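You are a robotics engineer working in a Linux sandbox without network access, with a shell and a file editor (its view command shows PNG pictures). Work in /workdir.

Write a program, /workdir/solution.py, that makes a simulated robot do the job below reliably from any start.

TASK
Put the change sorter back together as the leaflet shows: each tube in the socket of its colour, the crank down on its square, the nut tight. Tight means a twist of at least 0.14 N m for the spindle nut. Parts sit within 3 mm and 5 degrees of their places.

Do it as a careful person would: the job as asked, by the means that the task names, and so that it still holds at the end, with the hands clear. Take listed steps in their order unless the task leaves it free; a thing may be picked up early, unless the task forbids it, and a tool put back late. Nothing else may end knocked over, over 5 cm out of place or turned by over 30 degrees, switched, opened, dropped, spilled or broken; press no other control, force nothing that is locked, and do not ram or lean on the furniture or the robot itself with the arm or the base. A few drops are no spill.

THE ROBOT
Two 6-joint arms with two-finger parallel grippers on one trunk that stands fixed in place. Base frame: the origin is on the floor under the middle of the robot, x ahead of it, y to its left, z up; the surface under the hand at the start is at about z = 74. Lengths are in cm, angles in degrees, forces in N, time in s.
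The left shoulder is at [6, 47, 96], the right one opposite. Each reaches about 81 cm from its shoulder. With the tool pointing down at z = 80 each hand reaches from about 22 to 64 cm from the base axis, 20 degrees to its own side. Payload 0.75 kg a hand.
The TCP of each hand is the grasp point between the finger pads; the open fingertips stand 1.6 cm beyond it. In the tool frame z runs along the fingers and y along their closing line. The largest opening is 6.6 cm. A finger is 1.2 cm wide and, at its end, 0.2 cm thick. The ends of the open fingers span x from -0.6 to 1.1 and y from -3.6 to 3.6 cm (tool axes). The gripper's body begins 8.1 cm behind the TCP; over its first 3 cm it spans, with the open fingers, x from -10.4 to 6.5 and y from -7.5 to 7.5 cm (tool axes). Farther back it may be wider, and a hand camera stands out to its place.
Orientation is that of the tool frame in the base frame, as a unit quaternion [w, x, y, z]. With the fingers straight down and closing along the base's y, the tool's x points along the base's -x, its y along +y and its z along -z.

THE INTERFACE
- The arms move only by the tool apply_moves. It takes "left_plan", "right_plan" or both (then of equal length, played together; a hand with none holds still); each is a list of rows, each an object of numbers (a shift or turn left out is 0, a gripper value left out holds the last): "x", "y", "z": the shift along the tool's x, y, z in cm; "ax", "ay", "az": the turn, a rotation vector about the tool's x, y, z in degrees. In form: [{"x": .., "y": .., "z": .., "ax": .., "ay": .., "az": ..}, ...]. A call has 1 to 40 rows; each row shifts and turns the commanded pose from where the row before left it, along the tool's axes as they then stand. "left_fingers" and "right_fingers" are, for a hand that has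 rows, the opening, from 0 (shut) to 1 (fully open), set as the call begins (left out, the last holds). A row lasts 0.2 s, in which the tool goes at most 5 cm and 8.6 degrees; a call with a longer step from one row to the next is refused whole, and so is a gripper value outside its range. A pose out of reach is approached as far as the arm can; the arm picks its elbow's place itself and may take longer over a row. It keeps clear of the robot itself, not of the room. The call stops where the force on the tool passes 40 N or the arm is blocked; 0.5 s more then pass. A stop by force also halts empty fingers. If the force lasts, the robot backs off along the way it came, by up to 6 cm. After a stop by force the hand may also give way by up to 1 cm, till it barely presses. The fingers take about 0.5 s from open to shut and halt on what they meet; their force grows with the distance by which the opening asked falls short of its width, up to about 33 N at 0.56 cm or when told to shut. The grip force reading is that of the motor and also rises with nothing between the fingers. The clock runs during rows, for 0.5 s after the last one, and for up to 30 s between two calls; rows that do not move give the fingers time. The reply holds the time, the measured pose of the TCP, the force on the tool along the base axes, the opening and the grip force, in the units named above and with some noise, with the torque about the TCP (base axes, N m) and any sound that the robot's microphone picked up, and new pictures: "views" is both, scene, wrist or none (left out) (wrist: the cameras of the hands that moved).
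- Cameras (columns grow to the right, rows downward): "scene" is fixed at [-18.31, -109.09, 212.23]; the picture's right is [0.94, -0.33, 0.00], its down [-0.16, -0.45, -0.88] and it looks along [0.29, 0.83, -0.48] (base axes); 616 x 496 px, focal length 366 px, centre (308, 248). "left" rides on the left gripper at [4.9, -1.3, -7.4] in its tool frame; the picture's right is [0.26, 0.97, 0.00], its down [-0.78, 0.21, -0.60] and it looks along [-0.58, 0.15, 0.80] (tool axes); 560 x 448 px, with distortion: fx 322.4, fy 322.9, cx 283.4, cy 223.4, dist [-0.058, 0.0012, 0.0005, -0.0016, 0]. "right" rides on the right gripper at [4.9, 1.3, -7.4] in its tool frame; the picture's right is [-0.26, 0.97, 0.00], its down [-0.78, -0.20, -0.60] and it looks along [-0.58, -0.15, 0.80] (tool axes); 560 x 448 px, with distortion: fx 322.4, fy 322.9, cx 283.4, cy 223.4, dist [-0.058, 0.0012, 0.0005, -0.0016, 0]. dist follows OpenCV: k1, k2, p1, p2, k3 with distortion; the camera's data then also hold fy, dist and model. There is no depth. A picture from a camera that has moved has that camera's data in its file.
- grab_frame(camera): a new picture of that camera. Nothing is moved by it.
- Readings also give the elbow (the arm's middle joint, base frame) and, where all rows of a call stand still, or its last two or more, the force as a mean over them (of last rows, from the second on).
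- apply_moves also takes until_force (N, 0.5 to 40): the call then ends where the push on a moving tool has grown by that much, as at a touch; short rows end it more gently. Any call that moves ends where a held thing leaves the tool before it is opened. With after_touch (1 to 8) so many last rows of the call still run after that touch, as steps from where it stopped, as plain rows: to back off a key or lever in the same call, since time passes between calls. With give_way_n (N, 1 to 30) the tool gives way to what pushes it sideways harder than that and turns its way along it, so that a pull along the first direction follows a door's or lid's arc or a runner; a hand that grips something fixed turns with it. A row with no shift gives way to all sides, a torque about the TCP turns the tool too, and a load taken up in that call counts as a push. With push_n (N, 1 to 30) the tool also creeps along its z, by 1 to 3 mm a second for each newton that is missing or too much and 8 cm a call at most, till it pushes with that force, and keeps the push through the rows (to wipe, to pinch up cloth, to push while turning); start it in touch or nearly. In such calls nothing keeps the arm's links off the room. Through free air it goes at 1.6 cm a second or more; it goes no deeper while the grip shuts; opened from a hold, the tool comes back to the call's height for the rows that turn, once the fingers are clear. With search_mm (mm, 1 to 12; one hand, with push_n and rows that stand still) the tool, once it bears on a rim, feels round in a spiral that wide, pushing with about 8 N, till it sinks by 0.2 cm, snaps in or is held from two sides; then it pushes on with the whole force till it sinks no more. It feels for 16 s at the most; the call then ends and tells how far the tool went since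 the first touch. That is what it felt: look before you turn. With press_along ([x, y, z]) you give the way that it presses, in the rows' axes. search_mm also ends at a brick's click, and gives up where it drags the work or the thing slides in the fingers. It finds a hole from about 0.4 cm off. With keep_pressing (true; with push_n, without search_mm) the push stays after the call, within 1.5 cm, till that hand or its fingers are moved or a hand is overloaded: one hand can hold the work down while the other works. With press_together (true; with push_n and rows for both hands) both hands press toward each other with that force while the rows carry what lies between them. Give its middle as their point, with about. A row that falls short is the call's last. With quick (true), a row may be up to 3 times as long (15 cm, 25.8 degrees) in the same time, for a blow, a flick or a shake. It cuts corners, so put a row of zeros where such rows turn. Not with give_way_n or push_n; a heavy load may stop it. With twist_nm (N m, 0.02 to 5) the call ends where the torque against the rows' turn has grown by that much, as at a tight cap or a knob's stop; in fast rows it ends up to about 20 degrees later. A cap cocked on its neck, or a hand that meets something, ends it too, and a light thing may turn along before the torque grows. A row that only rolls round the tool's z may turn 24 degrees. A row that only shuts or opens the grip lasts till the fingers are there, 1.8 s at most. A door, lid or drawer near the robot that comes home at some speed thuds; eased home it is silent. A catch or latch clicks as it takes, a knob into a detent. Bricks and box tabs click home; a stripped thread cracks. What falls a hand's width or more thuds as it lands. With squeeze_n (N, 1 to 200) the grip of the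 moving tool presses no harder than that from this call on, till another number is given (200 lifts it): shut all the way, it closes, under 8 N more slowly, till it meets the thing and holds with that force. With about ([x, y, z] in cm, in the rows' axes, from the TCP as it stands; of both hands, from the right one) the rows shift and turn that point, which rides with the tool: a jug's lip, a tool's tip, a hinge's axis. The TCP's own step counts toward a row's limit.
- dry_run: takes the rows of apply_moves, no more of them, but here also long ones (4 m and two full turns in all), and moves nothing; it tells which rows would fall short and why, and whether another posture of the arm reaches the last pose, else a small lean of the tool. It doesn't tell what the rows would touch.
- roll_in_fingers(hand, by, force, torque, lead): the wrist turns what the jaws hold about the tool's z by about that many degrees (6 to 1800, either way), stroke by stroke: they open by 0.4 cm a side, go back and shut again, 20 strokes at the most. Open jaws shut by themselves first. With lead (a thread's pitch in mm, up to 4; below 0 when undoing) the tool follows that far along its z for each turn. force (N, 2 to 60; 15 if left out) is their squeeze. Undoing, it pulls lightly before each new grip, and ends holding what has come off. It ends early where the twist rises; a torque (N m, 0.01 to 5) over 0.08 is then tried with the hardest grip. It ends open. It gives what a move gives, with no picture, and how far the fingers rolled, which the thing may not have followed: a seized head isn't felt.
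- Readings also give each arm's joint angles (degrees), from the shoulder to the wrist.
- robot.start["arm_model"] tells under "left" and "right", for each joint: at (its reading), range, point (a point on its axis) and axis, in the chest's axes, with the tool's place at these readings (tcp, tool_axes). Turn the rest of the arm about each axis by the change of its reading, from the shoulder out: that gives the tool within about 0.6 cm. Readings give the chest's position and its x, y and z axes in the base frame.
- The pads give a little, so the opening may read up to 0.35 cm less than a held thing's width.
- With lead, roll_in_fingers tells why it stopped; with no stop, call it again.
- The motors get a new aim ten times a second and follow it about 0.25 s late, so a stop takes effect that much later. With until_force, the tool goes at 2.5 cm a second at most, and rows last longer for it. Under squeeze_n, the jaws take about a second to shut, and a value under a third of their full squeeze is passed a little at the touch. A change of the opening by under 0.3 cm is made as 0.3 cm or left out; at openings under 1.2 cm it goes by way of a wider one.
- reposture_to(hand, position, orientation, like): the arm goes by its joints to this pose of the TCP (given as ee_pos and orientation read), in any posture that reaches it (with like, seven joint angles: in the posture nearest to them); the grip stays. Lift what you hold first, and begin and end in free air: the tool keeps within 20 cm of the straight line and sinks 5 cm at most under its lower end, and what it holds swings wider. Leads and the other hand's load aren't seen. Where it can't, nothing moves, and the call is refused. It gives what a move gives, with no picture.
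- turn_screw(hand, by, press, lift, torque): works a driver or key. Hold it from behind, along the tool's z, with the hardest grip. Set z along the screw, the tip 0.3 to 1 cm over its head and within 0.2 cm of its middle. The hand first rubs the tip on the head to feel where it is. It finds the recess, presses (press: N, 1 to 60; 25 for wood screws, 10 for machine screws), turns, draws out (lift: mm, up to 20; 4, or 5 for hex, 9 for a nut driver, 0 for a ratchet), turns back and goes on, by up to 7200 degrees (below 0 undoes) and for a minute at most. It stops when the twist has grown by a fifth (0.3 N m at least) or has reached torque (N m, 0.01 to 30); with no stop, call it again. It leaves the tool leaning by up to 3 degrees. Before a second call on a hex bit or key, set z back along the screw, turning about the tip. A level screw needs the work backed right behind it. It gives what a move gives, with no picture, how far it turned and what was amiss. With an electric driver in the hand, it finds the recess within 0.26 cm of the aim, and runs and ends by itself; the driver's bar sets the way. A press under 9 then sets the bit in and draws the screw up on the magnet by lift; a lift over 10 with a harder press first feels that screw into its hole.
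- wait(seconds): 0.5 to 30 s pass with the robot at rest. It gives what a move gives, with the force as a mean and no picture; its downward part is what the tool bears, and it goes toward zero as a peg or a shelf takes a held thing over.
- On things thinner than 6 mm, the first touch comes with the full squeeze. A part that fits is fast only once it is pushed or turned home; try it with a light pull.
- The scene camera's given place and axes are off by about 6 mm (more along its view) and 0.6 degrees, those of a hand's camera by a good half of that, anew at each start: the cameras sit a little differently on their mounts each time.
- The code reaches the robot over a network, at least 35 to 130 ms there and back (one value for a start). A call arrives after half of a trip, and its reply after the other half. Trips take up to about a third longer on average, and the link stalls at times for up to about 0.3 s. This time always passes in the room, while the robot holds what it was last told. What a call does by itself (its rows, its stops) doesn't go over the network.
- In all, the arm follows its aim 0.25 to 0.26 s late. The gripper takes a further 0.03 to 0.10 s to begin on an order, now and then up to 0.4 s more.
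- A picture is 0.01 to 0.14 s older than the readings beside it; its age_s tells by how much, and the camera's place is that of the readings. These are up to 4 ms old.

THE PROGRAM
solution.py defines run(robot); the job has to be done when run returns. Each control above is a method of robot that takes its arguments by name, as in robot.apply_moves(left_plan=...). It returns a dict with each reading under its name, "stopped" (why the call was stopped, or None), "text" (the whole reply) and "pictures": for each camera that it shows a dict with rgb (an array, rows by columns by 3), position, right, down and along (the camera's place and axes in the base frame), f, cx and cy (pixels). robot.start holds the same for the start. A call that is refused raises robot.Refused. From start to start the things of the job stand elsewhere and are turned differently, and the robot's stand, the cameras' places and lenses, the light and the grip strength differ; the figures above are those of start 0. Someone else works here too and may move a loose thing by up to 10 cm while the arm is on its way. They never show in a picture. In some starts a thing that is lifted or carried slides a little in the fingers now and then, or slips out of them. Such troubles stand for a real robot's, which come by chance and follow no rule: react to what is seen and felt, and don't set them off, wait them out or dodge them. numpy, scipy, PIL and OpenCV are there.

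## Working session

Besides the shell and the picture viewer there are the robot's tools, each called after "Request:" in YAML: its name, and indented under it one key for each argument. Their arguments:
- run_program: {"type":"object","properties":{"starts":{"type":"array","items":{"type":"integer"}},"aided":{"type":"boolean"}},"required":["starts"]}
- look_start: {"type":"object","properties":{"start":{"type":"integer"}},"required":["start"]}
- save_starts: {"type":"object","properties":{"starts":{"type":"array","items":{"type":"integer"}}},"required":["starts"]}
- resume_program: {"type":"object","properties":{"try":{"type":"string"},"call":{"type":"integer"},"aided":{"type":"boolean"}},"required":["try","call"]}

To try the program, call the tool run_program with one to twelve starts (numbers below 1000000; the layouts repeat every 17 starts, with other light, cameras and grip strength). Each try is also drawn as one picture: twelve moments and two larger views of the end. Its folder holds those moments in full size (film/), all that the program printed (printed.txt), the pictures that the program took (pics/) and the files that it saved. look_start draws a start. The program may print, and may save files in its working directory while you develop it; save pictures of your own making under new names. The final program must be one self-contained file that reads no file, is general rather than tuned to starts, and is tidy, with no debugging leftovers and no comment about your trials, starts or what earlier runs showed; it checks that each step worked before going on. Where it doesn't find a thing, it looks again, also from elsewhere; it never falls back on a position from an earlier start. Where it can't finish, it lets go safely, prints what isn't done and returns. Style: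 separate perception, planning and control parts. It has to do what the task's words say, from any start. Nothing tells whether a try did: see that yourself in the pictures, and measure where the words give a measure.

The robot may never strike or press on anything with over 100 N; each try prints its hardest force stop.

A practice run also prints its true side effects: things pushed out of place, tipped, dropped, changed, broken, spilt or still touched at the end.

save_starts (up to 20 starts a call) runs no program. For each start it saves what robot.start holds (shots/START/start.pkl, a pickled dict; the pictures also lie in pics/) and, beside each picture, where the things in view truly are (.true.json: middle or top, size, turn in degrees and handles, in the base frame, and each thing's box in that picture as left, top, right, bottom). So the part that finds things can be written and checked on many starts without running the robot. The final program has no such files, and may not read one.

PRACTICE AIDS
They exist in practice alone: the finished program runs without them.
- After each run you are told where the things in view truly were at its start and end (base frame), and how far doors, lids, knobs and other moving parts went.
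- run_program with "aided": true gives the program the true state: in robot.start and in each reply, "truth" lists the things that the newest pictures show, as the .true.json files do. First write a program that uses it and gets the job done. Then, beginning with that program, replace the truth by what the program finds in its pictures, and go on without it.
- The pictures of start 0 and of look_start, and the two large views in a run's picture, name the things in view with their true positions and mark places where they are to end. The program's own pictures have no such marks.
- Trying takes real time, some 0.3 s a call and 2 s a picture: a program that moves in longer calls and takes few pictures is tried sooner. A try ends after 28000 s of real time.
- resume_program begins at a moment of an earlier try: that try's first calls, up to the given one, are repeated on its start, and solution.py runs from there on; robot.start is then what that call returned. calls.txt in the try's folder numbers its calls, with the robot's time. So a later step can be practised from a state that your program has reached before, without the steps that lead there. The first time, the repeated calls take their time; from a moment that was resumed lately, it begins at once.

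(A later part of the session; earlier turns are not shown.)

```bash
cd /workdir; cat src/e_planning.py src/f_control.py
```

```text
# =============================================================================
# Planning
# =============================================================================

APPROACH = 7.0      # how far behind a grasp the hand stops to look
LIFT = 4.0          # how far a part is lifted from where it stood
HOVER = 1.2         # how far above its first touch a part is held to be looked at
OPEN_ROOM = 2.2     # how far from everything a hand stays while it travels
STROKE_WORTH = 800  # the cost of a stroke, times its span

# The spans of distance, and of angle from the vertical, from which to look.
ViewStyle = namedtuple('ViewStyle', 'distances slants may_stay')
SURVEY_VIEW = ViewStyle((38, 46), (0, 30), False)
CLOSE_VIEW = ViewStyle((22, 36), (5, 35), False)
SEARCH_VIEW = ViewStyle((28, 40), (20, 45), False)
SIDE_VIEW = ViewStyle((20, 42), (35, 75), True)

# offset: how the part's frame is turned, by its symmetry or by tipping it, for the grasp;
# passing: a pose in the air, and the transfer by which the other hand takes the part on from there.
Transfer = namedtuple('Transfer', 'cost hand grasp offset seat passing', defaults=[None] * 5)
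NO_TRANSFER = Transfer(np.inf)


class Obstacles:
    """The table, and the bodies and balls that a hand has to keep clear of."""

    def __init__(self, table, bodies, balls=None):
        self.table, self.bodies, self.balls = table, bodies, balls

    def clearance(self, centres, radii):
        """Least gap, up to 3 cm, that each set of balls leaves to the obstacles."""
        points = centres.reshape(-1, 3)
        radii = np.broadcast_to(radii, centres.shape[:-1]).ravel()
        gaps = np.minimum(points[:, 2] - self.table + 0.4 - radii, 3.0)
        for shape, pose in self.bodies:
            local = transform(inverse(pose), points)
            near = np.flatnonzero(((local > shape.low - 3 - radii[:, None])
                                   & (local < shape.high + 3 + radii[:, None])).all(1))
            gaps[near] = np.minimum(gaps[near], shape.distance(local[near]) - radii[near])
        if self.balls is not None:
            for centre, radius in zip(*self.balls):
                gaps = np.minimum(gaps, np.linalg.norm(points - centre, axis=1) - radii - radius - 3.0)
        return gaps.reshape(centres.shape[:-1]).min(-1)

    def hides(self, points, eye):
        """Which of the points something hides from the eye."""
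        rays = unit(eye - points)
        hidden = np.zeros(len(points), bool)
        for shape, pose in self.bodies:
            local = transform(inverse(pose), np.vstack([points + 0.5 * rays, eye]))
            hidden |= shape.hides(local[:-1], local[-1])
        if self.balls is not None:
            offsets = self.balls[0][:, None] - points
            along = np.clip((offsets * rays).sum(2), 0, np.linalg.norm(eye - points, axis=1))
            misses = np.linalg.norm(offsets - along[..., None] * rays, axis=2)
            hidden |= (misses < self.balls[1][:, None] + 0.4).any(0)
        return hidden

    def arm_clearance(self, linkage, joints, carried):
        return self.clearance(*linkage.balls(joints, carried))


def equivalents(pose, period):
    """The pose turned about its z by each multiple of the period."""
    return pose @ turn('z', np.arange(0, 360, period))


def station_costs(linkage, grasps, poses, rise, obstacles=None, letting_go=False, leeway=0.0):
    """Cost of each grasp (rows) on a part at each pose (columns), with the way to and from it.

    It is high near the ends of the arm's reach and near obstacles, and infinite beyond the leeway.
    """
    tools = poses[None] @ np.array([grasp.pose for grasp in grasps])[:, None]
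    joints = linkage.solve(np.array([tools, tools @ shift(z=-2.5), tools @ shift(z=-APPROACH), shift(z=rise) @ tools]))
    margin = np.minimum(joint_margin(joints) + 10 * leeway, 2 * (spare_reach(joints) + leeway))
    costs = np.where(margin > 0.3, 12 / (np.maximum(margin, 0) + 1) + (joints[..., 3] / 90) ** 2, np.inf).max(0)
    if obstacles is not None:
        openings = np.array([release_opening(grasp.width) if letting_go else grasp.opening for grasp in grasps])
        for opening in np.unique(openings):
            chosen = np.isfinite(costs) & (openings == opening)[:, None]
            room = obstacles.arm_clearance(linkage, joints[:, chosen], hand_balls(opening)).min(0)
            costs[chosen] += np.where(room + leeway > 0.02, 4 * np.maximum(1 - room / 0.8, 0) ** 2, np.inf)
    return costs


def release_opening(width):
    return max(width + 0.6, 1.3)


def rise_over(seat):
    """How far above its place a part is held to be looked at."""
    return max([ledge.height for ledge in seat.ledges], default=0) + HOVER


def seat_costs(linkage, grasps, host, seat, obstacles=None, leeway=0.0):
    """Cost of each grasp (rows) at each of a seat's equal places (columns).

    Also the span of the clockwise stroke that is best made from there, which is none without a thread.
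    """
    lowest = seat.slide - seat.thread
    targets = equivalents(host @ seat.pose @ shift(z=lowest), seat.turns) @ seat.stance
    costs = station_costs(linkage, grasps, targets, rise_over(seat) - lowest, obstacles, True, leeway)
    if not seat.thread:
        return costs, np.zeros_like(costs)
    spans = np.arange(0, 181, seat.turns)
    worst = np.maximum.accumulate([np.roll(costs, span // seat.turns, 1) for span in spans])[spans >= 40]
    totals = STROKE_WORTH / spans[spans >= 40, None, None] + 2 * worst
    return totals.min(0), spans[spans >= 40][totals.argmin(0)]


def cheapest(transfers):
    return min([NO_TRANSFER, *transfers], key=lambda transfer: transfer.cost)


def plan_picks(linkage, part, pose, obstacles, tips=(0,)):
    """The ways, best first, in which a hand can pick a part up, tipping it by one of the tips."""
    offsets = np.concatenate(equivalents(about((0, 0, STRIP_LEVEL), turn('x', tips))[:, None], part.symmetry))
    costs = station_costs(linkage, part.grasps, pose @ offsets, LIFT, obstacles) + lean_of(offsets) / 2
    picks = [Transfer(row.min() / 2 + grasp.cost, linkage.hand, grasp, offsets[row.argmin()])
             for grasp, row in zip(part.grasps, costs) if np.isfinite(row.min())]
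    return sorted(picks, key=lambda pick: pick.cost)


def plan_transfer(linkages, part, pose, host, seat, obstacles, tips=(0,)):
    """The best hand and grasp to take a part from its pose to a seat."""
    transfers = []
    for linkage in linkages:
        picks = plan_picks(linkage, part, pose, obstacles, tips)
        if picks:
            costs = seat_costs(linkage, [pick.grasp for pick in picks], host, seat, obstacles)[0].min(1)
            transfers += [pick._replace(cost=pick.cost + cost, seat=seat) for pick, cost in zip(picks, costs)]
    return cheapest(transfers)


def hand_gaps(first, second):
    """The gap that two hands leave between them, for each first (rows) and each second grasp (columns)."""
    balls = hand_balls(3.0, coarse=True)
    these, those = (transform(np.array([grasp.pose for grasp in grasps]), balls[:, :3]) for grasps in (first, second))
    return np.array([(np.linalg.norm(those[:, :, None] - centres, axis=3) - balls[:, 3:] - balls[:, 3]).min((1, 2))
                     for centres in these])


def plan_passing(linkages, part, pose, host, seat, obstacles, tips=(0,)):
    """A transfer in which one hand picks a part up and passes it to the other."""
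    meetings = np.concatenate([equivalents(shift(x, y, obstacles.table + 17), ROUND)
                               for x, y in product((24, 30), (-8, 0, 8))])
    transfers = []
    for giver, taker in permutations(linkages):
        picks = plan_picks(giver, part, pose, obstacles, tips)[:60]
        ends = seat_costs(taker, part.grasps, host, seat, obstacles)[0].min(1) + [grasp.cost for grasp in part.grasps]
        if not picks:
            continue
        gives, takes = [pick.grasp for pick in picks], [part.grasps[i] for i in np.argsort(ends)[:60]]
        totals = ((station_costs(giver, gives, meetings, 0) + [[pick.cost] for pick in picks])[:, None]
                  + station_costs(taker, takes, meetings, LIFT) + np.sort(ends)[:60, None]
                  + np.where(hand_gaps(gives, takes) > 3.0, 0, np.inf)[..., None])
        for i, j, k in zip(*np.unravel_index(np.argsort(totals, None)[:300], totals.shape)):
            held = giver.solve(meetings[k] @ gives[i].pose)
            beside = Obstacles(obstacles.table, obstacles.bodies, giver.balls(held, hand_balls(0, coarse=True)))
            coming = taker.solve(meetings[k] @ takes[j].pose @ shift(z=-APPROACH))
            if (beside.arm_clearance(taker, coming, hand_balls(takes[j].opening)) > OPEN_ROOM + 0.4
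                    and obstacles.clearance(transform(meetings[k], part.shape.samples), 0) > OPEN_ROOM + 0.6):
                second = Transfer(0, taker.hand, takes[j], np.eye(4), seat)
                transfers.append(picks[i]._replace(cost=totals[i, j, k], seat=seat, passing=(meetings[k], second)))
                break
    return cheapest(transfers)


def free_spots(part, obstacles, random):
    """Some poses on the table, in its frame, where a part can stand with room all round."""
    spots = np.array([(x, y, 0) for x in np.arange(27, 56, 2.0) for y in np.arange(-42, 43, 2.0)])
    extent = np.linalg.norm(part.shape.samples[:, :2], axis=1).max()
    room = Obstacles(0, obstacles.bodies).clearance((spots + [0, 0, obstacles.table + 1])[:, None], extent + 1)
    return shift(*random.permutation(spots[room > 2.0])[:70].T)


def plan_relay(linkages, part, pose, host, seat, obstacles, random):
    """A transfer to a spot on the table from which a second one reaches the seat."""
    table = shift(z=obstacles.table)
    spots = equivalents(free_spots(part, obstacles, random)[:, None], ROUND)
    legs = np.full((2, spots.shape[0] * spots.shape[1]), np.inf)
    for linkage in linkages:
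        ends = (station_costs(linkage, part.grasps, equivalents(pose, part.symmetry), LIFT, obstacles),
                seat_costs(linkage, part.grasps, host, seat, obstacles)[0])
        for leg, end in zip(legs, ends):
            costs = end.min(1) + [grasp.cost for grasp in part.grasps]
            chosen = [i for i in np.argsort(costs)[:40] if np.isfinite(costs[i])]
            if chosen:
                middle = station_costs(linkage, [part.grasps[i] for i in chosen], table @ np.concatenate(spots), LIFT)
                np.minimum(leg, (middle + costs[chosen, None]).min(0), out=leg)
    totals = legs.reshape(2, len(spots), -1, part.symmetry // ROUND).min(2).sum(0)
    best = NO_TRANSFER
    for i in np.argsort(totals.min(1))[:8]:
        spot = spots[i, totals[i].argmin()]
        first = plan_transfer(linkages, part, pose, table, Seat('table', spot, part.symmetry), obstacles)
        cost = max(first.cost, plan_transfer(linkages, part, table @ spot, host, seat, obstacles).cost)
        if cost < best.cost:
            best = first._replace(cost=cost)
    return best


def table_seats(part, tilts, obstacles, random, count):
    """Seats at so many free spots of the table, turned every way, for a part at each of the tilts."""
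    spots = np.concatenate(equivalents(free_spots(part, obstacles, random)[:count, None], 30))
    return [Seat('table', spot, 360, stance=stance) for stance, spot in product(part.shape.resting(tilts), spots)]


def plan_set_down(linkage, grasp, seats, obstacles):
    """The best of these seats on the table for a part that is held by this grasp."""
    if not seats:
        return NO_TRANSFER
    places = shift(z=obstacles.table) @ np.array([seat.pose @ seat.stance for seat in seats])
    costs = station_costs(linkage, [grasp], places, LIFT, obstacles, True)[0] + lean_of(places) / 15
    return Transfer(costs.min(), linkage.hand, grasp, seat=seats[costs.argmin()])


def plan_righting(linkages, part, pose, obstacles, random):
    """A transfer that sets a fallen part on its foot or, failing that, lays it so that the next one can."""
    def laying(pose, seats):
        transfers = []
        for linkage in linkages:
            for pick in plan_picks(linkage, part, pose, obstacles)[:24]:
                end = plan_set_down(linkage, pick.grasp, seats, obstacles)
                transfers.append(pick._replace(cost=pick.cost + end.cost, seat=end.seat))
        return cheapest(transfers)

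    footings = table_seats(part, part.righting.tilts, obstacles, random, 8)
    best = laying(pose, footings)
    sides = table_seats(part, part.righting.sides, obstacles, random, 20) if best.cost > 15 else []
    for _ in range(8 if sides else 0):
        turning = laying(pose, [sides[i] for i in random.permutation(len(sides))[:12]])
        if turning.hand:
            then = laying(shift(z=obstacles.table) @ turning.seat.pose @ turning.seat.stance, footings)
            best = cheapest([best, turning._replace(cost=turning.cost + then.cost)])
    return best


def plan_route(linkage, start, goal, carried, obstacles):
    """Way points in joint angles that lead clear of the obstacles to the goal, or None."""
    def room(first, second):
        return obstacles.arm_clearance(linkage, linkage.line(first, second, 1.5, 5.0), carried).min()

    def gateways(joints):
        """Postures in the open that are easily reached from this one."""
        tool, here = linkage.tool(joints), obstacles.arm_clearance(linkage, joints, carried)
        inward = unit(SHOULDER[linkage.hand][:2] - tool[:2, 3])
        options = linkage.solve(np.array([shift(*(back * inward), up) @ tool @ shift(z=-draw)
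                                          for up, back, draw in product((0, 3, 7, 12, 18, 26), (0, 7, 16), (0, 6))]))
        options[0] = joints
        options = options[joint_margin(options) > min(joint_margin(joints) - 0.1, 1)]
        options = options[obstacles.arm_clearance(linkage, options, carried) > OPEN_ROOM + 0.2]
        return [option for option in options if room(joints, option) > min(here - 0.35, 1.5)]

    routes = [[out, into] for out, into in product(gateways(start), gateways(goal))]
    routes.sort(key=lambda route: np.linalg.norm(np.diff([start, *route, goal], axis=0)[:, :5], axis=1).sum())
    routes = routes[:20] + routes[20::5] + [[out, resting_joints(linkage), into] for out, into in routes[::11]]
    for route in routes:
        if all(room(first, second) > OPEN_ROOM for first, second in zip(route, route[1:])):
            return route + [goal]
    return None


def resting_joints(linkage):
    return linkage.solve(shift(24, 48 * SIDE[linkage.hand], 108) @ DOWN)


def plan_view(linkage, joints, lens, points, weights, style, obstacles, random, across=None):
    """Joint angles, best first, at which the hand's camera sees the most of the points.

    With across, the place of another camera, views that cross its line of sight are preferred.
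    """
    count, middle = 5000, np.average(points, 0, weights)
    aims = points[random.choice(len(points), count, p=weights / weights.sum())]
    aims += random.uniform(0, 1, (count, 1)) * (middle - aims)
    cameras = (shift(*aims.T) @ turn('z', random.uniform(0, 360, count))
               @ turn('y', 180 - random.uniform(*style.slants, count))
               @ turn('z', random.uniform(0, 360, count))
               @ shift(z=-random.uniform(*style.distances, count))
               @ turn('x', random.uniform(-18, 4, count)))
    mount = CAMERA_MOUNT[linkage.hand]
    angles = linkage.solve(cameras @ inverse(mount))
    usable = (joint_margin(angles) > 8) & (cameras[:, 0, 3] > 22) & (np.abs(cameras[:, 1, 3]) < 58)
    usable[usable] = obstacles.arm_clearance(linkage, angles[usable], hand_balls(FULL_OPENING)) > 2.9
    angles = angles[usable]
    if style.may_stay and obstacles.arm_clearance(linkage, joints, hand_balls(FULL_OPENING)) > 2.0:
        angles = np.vstack([angles, joints])
    cameras = linkage.tool(angles) @ mount

    sights = cameras[:, None, :3, 3] - points
    ranges = np.linalg.norm(sights, axis=2)
    slants = np.degrees(np.arccos(sights[..., 2] / ranges))
    fingers = lens.cover([(inverse(mount), FULL_OPENING)], 12)
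    worth = (weights * lens.sees(transform(inverse(cameras), points), fingers, 15)
             * np.minimum(style.distances[0] / ranges, 1) * (slants < style.slants[1] + 18))
    travel = np.abs(angles - joints).max(1, initial=0)
    ease = np.where(travel > 0, 1 - travel / 500, 1.2)
    if across is not None:
        crossing = np.cross(unit(cameras[:, :3, 3] - middle), unit(across - middle))
        ease *= 0.3 + np.linalg.norm(crossing, axis=1)
    scores = {i: ease[i] * (worth[i] * ~obstacles.hides(points, cameras[i, :3, 3])).sum()
              for i in np.argsort(-worth.sum(1) * ease)[:60]}
    return [angles[i] for i in sorted(scores, key=scores.get, reverse=True)[:6]]


# =============================================================================
# Control
# =============================================================================

HARDEST = 200       # the squeeze that sets the fingers no limit


class Trouble(Exception):
    """A step did not go as planned, and may be tried again."""


class Defeat(Exception):
    """The job cannot be finished."""


class Arm:
    """Drives one soft arm in joint angles, making up for its sag and its friction."""

    SAG = np.array([0, 1.3, 0.5, 0, 0, 0])
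    FRICTION = np.array([0.25, 0.3, 0.3, 0.2, 0.25, 0.2])
    LOADED_FRICTION = np.array([0, 0.5, 0.25, 0, 0, 0])
    MOST_LAG = np.array([1.0, 0.4])
    COMMAND_LOW = np.array([-174, -103, 15, -174, -104, -174])
    COMMAND_HIGH = np.array([174, 69.8, 177, 174, 125, 174])

    def __init__(self, robot, hand, on_reply):
        self.robot, self.hand, self.on_reply = robot, hand, on_reply
        self.nominal = Linkage(hand)
        # By joint: what its sag and its friction differ from the model, and the covariance of the two.
        self.lags = np.zeros((6, 2))
        self.lag_spread = np.tile(np.diag([0.3, 0.15]) ** 2, (6, 1, 1))
        self.reply = robot.start
        self.command = self.joints = read_joints(hand, robot.start)

    def note(self, reply):
        self.reply, self.joints = reply, read_joints(self.hand, reply)
        self.opening = reply[self.hand + '_gripper_width']
        self.on_reply(reply)

    def _command_for(self, joints, heading=0):
        loads = joint_loads(joints)
        sag = self.SAG * loads + self.lags[:, 0]
        friction = self.FRICTION + self.LOADED_FRICTION * np.abs(loads) + self.lags[:, 1]
        return np.clip(joints - sag + friction * heading, self.COMMAND_LOW, self.COMMAND_HIGH)

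    def _learn(self, start, goal, heading):
        """Corrects each moved joint's sag and friction by where it came to rest."""
        travel, miss, stretch = np.abs(goal - start), self.joints - goal, self.nominal.stretch(goal)
        # A nearly straight arm stops short of stretching out, which tells nothing about its joints.
        miss -= np.interp(goal[2], [40, 55], [1, 0]) * (miss @ stretch) * stretch
        self.lag_spread += np.diag([0.2, 0.06]) ** 2 * min(travel[:5].max() / 40 + 0.004, 1)
        for joint in np.flatnonzero(np.abs(heading) == 1):
            row, spread = np.array([1, -heading[joint]]), self.lag_spread[joint]
            gain = spread @ row / (row @ spread @ row + 0.17 ** 2)
            self.lags[joint] = np.clip(self.lags[joint] + gain * np.clip(miss[joint], -1, 1), -self.MOST_LAG, self.MOST_LAG)
            self.lag_spread[joint] -= np.outer(gain, row @ spread)

    def take_over(self):
        """Sets the commanded pose outright, to where it holds the arm as it stands."""
        self.command = self._command_for(self.joints)
        pose = self.nominal.tool(self.command)
        orientation = np.roll(Rotation.from_matrix(pose[:3, :3]).as_quat(), 1)
        try:
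            self.note(self.robot.reposture_to(hand=self.hand, position=pose[:3, 3].tolist(),
                                              orientation=orientation.tolist()))
        except self.robot.Refused:
            self.command = self.joints

    def _rows_to(self, command):
        """Rows from the last commanded pose to this one."""
        rows = []
        for joints in self.nominal.line(self.command, command, 4.8, 8.3):
            twist = pose_twist(inverse(self.nominal.tool(self.command)) @ self.nominal.tool(joints))
            values = np.r_[twist[:3], np.degrees(twist[3:])].tolist()
            rows.append(dict(zip(('x', 'y', 'z', 'ax', 'ay', 'az'), values)))
            self.command = joints
        return rows

    def _send(self, rows, **options):
        for first in range(0, len(rows), 40):
            last = first + 40 >= len(rows)
            chosen = {key: value for key, value in options.items() if last or key != 'views'}
            try:
                self.note(self.robot.apply_moves(**{self.hand + '_plan': rows[first:first + 40]}, **chosen))
                stop = self.reply['stopped'] or ('out of reach' in self.reply['text'] and 'a row fell short')
            except self.robot.Refused as refusal:
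                stop = refusal
            if stop:
                self.take_over()
                raise Trouble(f'the {self.hand} arm was stopped ({stop})')

    def follow(self, path, dwell=1, learn=True, relax=True, **options):
        """Moves through these joint angles, one to a row, then eases off so that no joint creeps on."""
        start, rows, heading = self.joints, [], np.zeros(6)
        for previous, joints in zip([start, *path], path):
            heading = np.clip(heading + (joints - previous) / 0.12, -1, 1)
            rows += self._rows_to(self._command_for(joints, heading))
        rows += [{}] * dwell
        if relax:
            rows += self._rows_to(self._command_for(path[-1]))
        self._send(rows, **options)
        if learn:
            self._learn(start, path[-1], heading)

    def hold(self, rows=1, **options):
        """Stands still for some rows."""
        self._send([{}] * rows, **options)

    def set_fingers(self, opening, **options):
        self.hold(3, **{self.hand + '_fingers': min(opening / FULL_OPENING, 1.0)}, **options)

    def shut(self, squeeze=HARDEST):
        self.set_fingers(0, squeeze_n=squeeze)

    def twist(self):
        """The torque about the vertical on the tool, with the joints' friction in it."""
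        return self.reply[self.hand + '_wrist_torque'][2]
```

```bash
cd /workdir; cat runs/037_start313/looks.txt | head -60; cat dev/v2.py; cat dev/lib.py; ls runs/037_start313
```

```text
  3 
  6 l:shie 0.77/0.72/0.99
  8 l:base 0.34/0.03/0.02! l:stan 0.85/0.37/0.97! l:quar 0.28/0.34/0.71! l:dime 1.00/0.42/0.86 l:penn 1.00/0.64/1.00 l:shie 0.97/0.70/1.00 l:rail 1.00/0.59/0.71
 10 l:base 0.59/0.05/0.22! l:stan 0.94/0.33/0.99! l:dime 1.00/0.57/1.00 l:nick 1.00/0.60/1.00 l:penn 0.61/0.63/1.00 l:shie 0.75/0.74/1.00 l:rail 0.66/0.63/1.00 l:nut 1.00/0.60/1.00
 13 r:bowl 0.91/0.81/0.94
 15 r:bowl 0.70/0.72/0.88 r:disc 1.00/0.73/0.99 r:nut 1.00/0.82/1.00 r:cran 1.00/0.56/1.00
 17 r:base 0.42/0.56/0.98 r:bowl 1.00/0.81/0.96 r:disc 1.00/0.74/0.99 r:nut 0.44/0.82/0.99
 20 l:base 0.19/0.36/0.99! l:quar 1.00/0.50/0.85 l:penn 0.40/0.16/0.30! l:rail 0.48/0.52/1.00
 22 l:quar 1.00/0.44/0.89 l:nick 0.80/0.67/0.99 l:penn 1.00/0.42/0.97 l:shie 0.95/0.86/0.35 l:rail 0.88/0.65/0.42
 24 l:quar 0.77/0.23/0.92!
 29 l:penn 1.00/0.52/0.86 l:rail 0.91/0.55/0.93
 31 l:stan 0.25/0.15/0.18! l:dime 0.17/0.78/0.90 l:penn 1.00/0.09/0.22! l:rail 0.29/0.08/0.00!
 33 l:stan 0.15/0.37/0.86! l:nick 1.00/0.65/0.95 l:penn 1.00/0.51/0.90 l:rail 0.85/0.56/0.88
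 36 l:stan 0.39/0.12/0.33! l:penn 0.81/0.43/0.77
 38 l:stan 0.54/0.18/0.72! l:dime 0.17/0.89/1.00 l:penn 0.82/0.52/0.91 l:shie 0.72/0.72/1.00 l:rail 0.46/0.50/0.96
 40 
 43 l:rail 0.66/0.45/1.00
 45 l:base 0.17/0.29/0.77! l:dime 1.00/0.71/0.99 l:nick 0.26/0.16/0.25! l:penn 0.82/0.43/0.97 l:rail 1.00/0.51/1.00 l:nut 1.00/0.62/1.00
 47 l:base 0.75/0.21/0.67! l:dime 1.00/0.73/0.92 l:nick 1.00/0.65/1.00 l:penn 1.00/0.59/1.00 l:rail 1.00/0.49/0.76
 50 l:nick 0.47/0.70/0.95 l:penn 1.00/0.47/0.96 l:rail 0.86/0.58/0.93
 52 
 54 l:penn 0.78/0.56/0.87 l:rail 0.30/0.45/0.82
 57 
 59 l:penn 1.00/0.53/0.89 l:rail 0.85/0.56/0.84
 61 
 64 r:base 0.19/0.56/1.00 r:bowl 1.00/0.76/0.95 r:disc 1.00/0.71/0.96 r:nut 1.00/0.79/1.00 r:cran 0.38/0.56/0.60
 66 r:base 0.89/0.64/0.99 r:bowl 1.00/0.79/0.97 r:disc 1.00/0.72/0.95 r:nut 1.00/0.75/1.00 r:cran 1.00/0.72/1.00
 68 r:base 0.78/0.61/0.98 r:bowl 1.00/0.81/0.93 r:nut 0.14/0.78/1.00 r:cran 1.00/0.63/1.00
 71 l:rail 0.72/0.57/0.99
 73 l:penn 1.00/0.42/0.97 l:rail 0.64/0.41/0.11!
 75 l:penn 1.00/0.48/0.84
 78 l:dime 0.49/0.83/1.00 l:penn 0.93/0.53/0.96 l:rail 0.64/0.30/0.72!
 80 l:penn 1.00/0.37/0.64!
 82 l:penn 0.66/0.54/0.99
 85 l:base 0.12/0.39/0.74! l:dime 0.75/0.73/1.00 l:nick 1.00/0.59/0.96 l:penn 1.00/0.47/0.91
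 87 l:dime 0.35/0.63/1.00 l:nick 1.00/0.50/0.99 l:penn 1.00/0.44/0.90 l:nut 0.61/0.70/1.00
 89 l:base 0.61/0.23/0.55! l:dime 0.70/0.69/0.99 l:nick 1.00/0.46/0.97 l:penn 1.00/0.47/0.98 l:nut 1.00/0.65/1.00
 92 l:dime 0.25/0.91/1.00 l:nick 1.00/0.69/0.95 l:penn 1.00/0.54/1.00
 94 l:base 0.81/0.12/0.31! l:bowl 0.60/0.06/0.53! l:nick 0.27/0.35/0.37! l:nut 1.00/0.12/0.23!
 96 l:bowl 0.20/0.22/0.09! l:dime 0.27/0.90/1.00 l:nick 1.00/0.54/0.86
 99 r:bowl 1.00/0.78/0.97 r:nut 1.00/0.72/1.00 r:cran 1.00/0.58/1.00
101 r:base 0.92/0.66/0.95 r:bowl 0.64/0.71/0.87 r:nick 0.36/0.05/0.29!
103 r:base 0.79/0.63/0.93 r:bowl 0.68/0.68/0.94 r:disc 1.00/0.78/1.00
106 l:base 0.40/0.23/0.36! l:dime 1.00/0.48/1.00 l:nick 1.00/0.55/0.89 l:penn 1.00/0.58/1.00
108 l:base 0.32/0.21/0.33! l:dime 1.00/0.49/0.96 l:nick 1.00/0.52/0.93 l:penn 1.00/0.57/1.00
110 l:dime 1.00/0.66/0.96 l:nick 1.00/0.64/1.00 l:penn 1.00/0.56/0.99
from lib import *
# usage: v2.py run n1 n2 ... : pictures of the looks at these calls, with the world overlaid
run=sys.argv[1];ims=[];lab=[]
for n in sys.argv[2:]:
    raw=n.endswith('r');n=int(n.rstrip('r'))
    j,p=load_job(run,n)
    for pic in p: ims.append(overlay(pic,[],1.4) if raw else overlay_world(j.world,pic,1.4));lab.append('%d %s'%(n,pic.hand))
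montage(ims,2,labels=lab)
"""dev: loads the src modules into one namespace"""
import os;os.environ['OMP_NUM_THREADS']=os.environ['OPENBLAS_NUM_THREADS']='1'
import glob,sys,time,pickle
sys.path.insert(0,'/workdir/dev')
for _f in sorted(glob.glob('/workdir/src/*.py')): exec(compile(open(_f).read(),_f,'exec'))
np.set_printoptions(precision=2,suppress=True,linewidth=200)
TRUE={'change sorter base':'base','front shield':'shield','coin rail':'rail','hopper bowl':'bowl','pocket disc':'disc','hand crank':'crank','spindle nut':'nut','shield stand':'stand'}
def true_poses(things):
    out={}
    for t in things:
        n=TRUE.get(t['name'],t['name']);T=shift(*t['centre'][:2],t['foot_top_z'][0])@turn('z',t['yaw'])
        out[n]=T@{'bowl':shift(y=0.45),'crank':shift(x=-0.88)}.get(n,shift())
    if 'shield' in out and 'stand' not in out: out['stand']=out['shield']@shift(z=-.4)
    return out
def layout(s):
    import json
    return true_poses([t for c in ('scene','left','right') for t in json.load(open(f'/workdir/shots/{s%17}/pics/000_{c}.true.json'))['things']])
def records(run):
    d=run if os.path.isdir(str(run)) else glob.glob('/workdir/runs/%s*'%run)[0]
    out=[]
    with open(d+'/rec.pkl','rb') as f:
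        while True:
            try: x=pickle.load(f)
            except (EOFError,pickle.UnpicklingError): break
            if x[0]!='note' and x[2].get('pictures'):
                for v in x[2]['pictures'].values(): v['rgb']=cv2.imdecode(v['rgb'],1)
            out.append(x)
    return out
def montage(ims,cols,path='/workdir/v/a.png',scale=1,labels=None):
    ims=[cv2.resize(i,None,fx=scale,fy=scale,interpolation=cv2.INTER_AREA if scale<1 else cv2.INTER_CUBIC) for i in ims]
    h=max(i.shape[0] for i in ims);w=max(i.shape[1] for i in ims);out=np.zeros((h*-(-len(ims)//cols),w*cols,3),np.uint8)
    for k,i in enumerate(ims):
        y,x=k//cols*h,k%cols*w;out[y:y+i.shape[0],x:x+i.shape[1]]=i[:,:,::-1]
        cv2.putText(out,str(k if labels is None else labels[k]),(x+2,y+14),0,0.5,(0,255,255),1)
    cv2.imwrite(path,out)
def views(run):
    """(hand, reply) of each wrist picture"""
    return [(h,x[2]) for x in records(run) if x[0]!='note' and x[2].get('pictures') for h in x[2]['pictures'] if h!='scene']
def overlay(pic,items,scale=2):
    im=np.clip(pic.image*135,0,255).astype(np.uint8);im=cv2.resize(im,None,fx=scale,fy=scale,interpolation=cv2.INTER_CUBIC)
    for k,(sh,T) in enumerate(items):
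        t=trace(sh,T,pic,[x for j,x in enumerate(items) if j!=k])
        for p,w in zip(t.pixels,t.weights): cv2.circle(im,tuple(np.round(((p+0.5)*scale-0.5)*16).astype(int)),10,(255,255,0) if w>.5 else (255,0,255),-1,cv2.LINE_AA,4)
    return im
def overlay_world(world,pic,scale=2): return overlay(pic,[(PARTS[n].shape,world.pose(n,pic.hand+' camera')) for n in world.parts()],scale)
def plot(series,w=560,h=300,title=''):
    """series: list of (x,y,colour)"""
    X=np.concatenate([s[0] for s in series]);Y=np.concatenate([s[1] for s in series]);im=np.full((h,w,3),255,np.uint8)
    x0,x1,y0,y1=X.min(),X.max()+1e-9,Y.min(),Y.max()+1e-9
    for x,y,c in series:
        P=np.c_[(np.array(x)-x0)/(x1-x0)*(w-20)+10,h-10-(np.array(y)-y0)/(y1-y0)*(h-30)].astype(np.int32)
        cv2.polylines(im,[P],False,c,1)
        for p in P: cv2.circle(im,tuple(map(int,p)),2,c,-1)
    cv2.putText(im,'%s x %.2f..%.2f y %.2f..%.2f'%(title,x0,x1,y0,y1),(30,14),0,.45,(0,0,0),1);return im
def load_job(run,n=None):
    """job as it was after the look at call n (or the last), and that look's pictures"""
    R=records(run);G={'Workbench':type('W',(),{'look':0}),'np':np}
    looks=[(i,x[2]) for i,x in enumerate(R) if x[0]=='note' and x[1]=='look' and (n is None or x[2]['n']<=n)];i,L=looks[-1]
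    src=open('/workdir/dev/rec.py').read();src=src[src.index('def _restore'):src.index('def checkpoint')];exec(src,globals())
    reply=[x for x in R[:i] if x[0]=='apply_moves'][-1][2]
    class Rb: start=reply
    j=_restore(Rb,L['state']);pics=[j.bench.vision.develop(h,reply['pictures'][h]) for h in HANDS if h in reply['pictures']];j.bench.pictures=pics
    return j,pics
def note(*a): print(*[np.r_[x[:3],np.degrees(x[3:])] if isinstance(x,np.ndarray) and x.shape==(6,) else x for x in a])
def checkpoint(*a): pass
calls.txt
cp_22.pkl
film
film.png
log.txt
looks.txt
pics
printed.txt
rec.pkl
solution.py
```

```bash
cd /workdir/dev; python3 v2.py 037_start313 3 6 8 10 17 20
```

```text
(no output)
```

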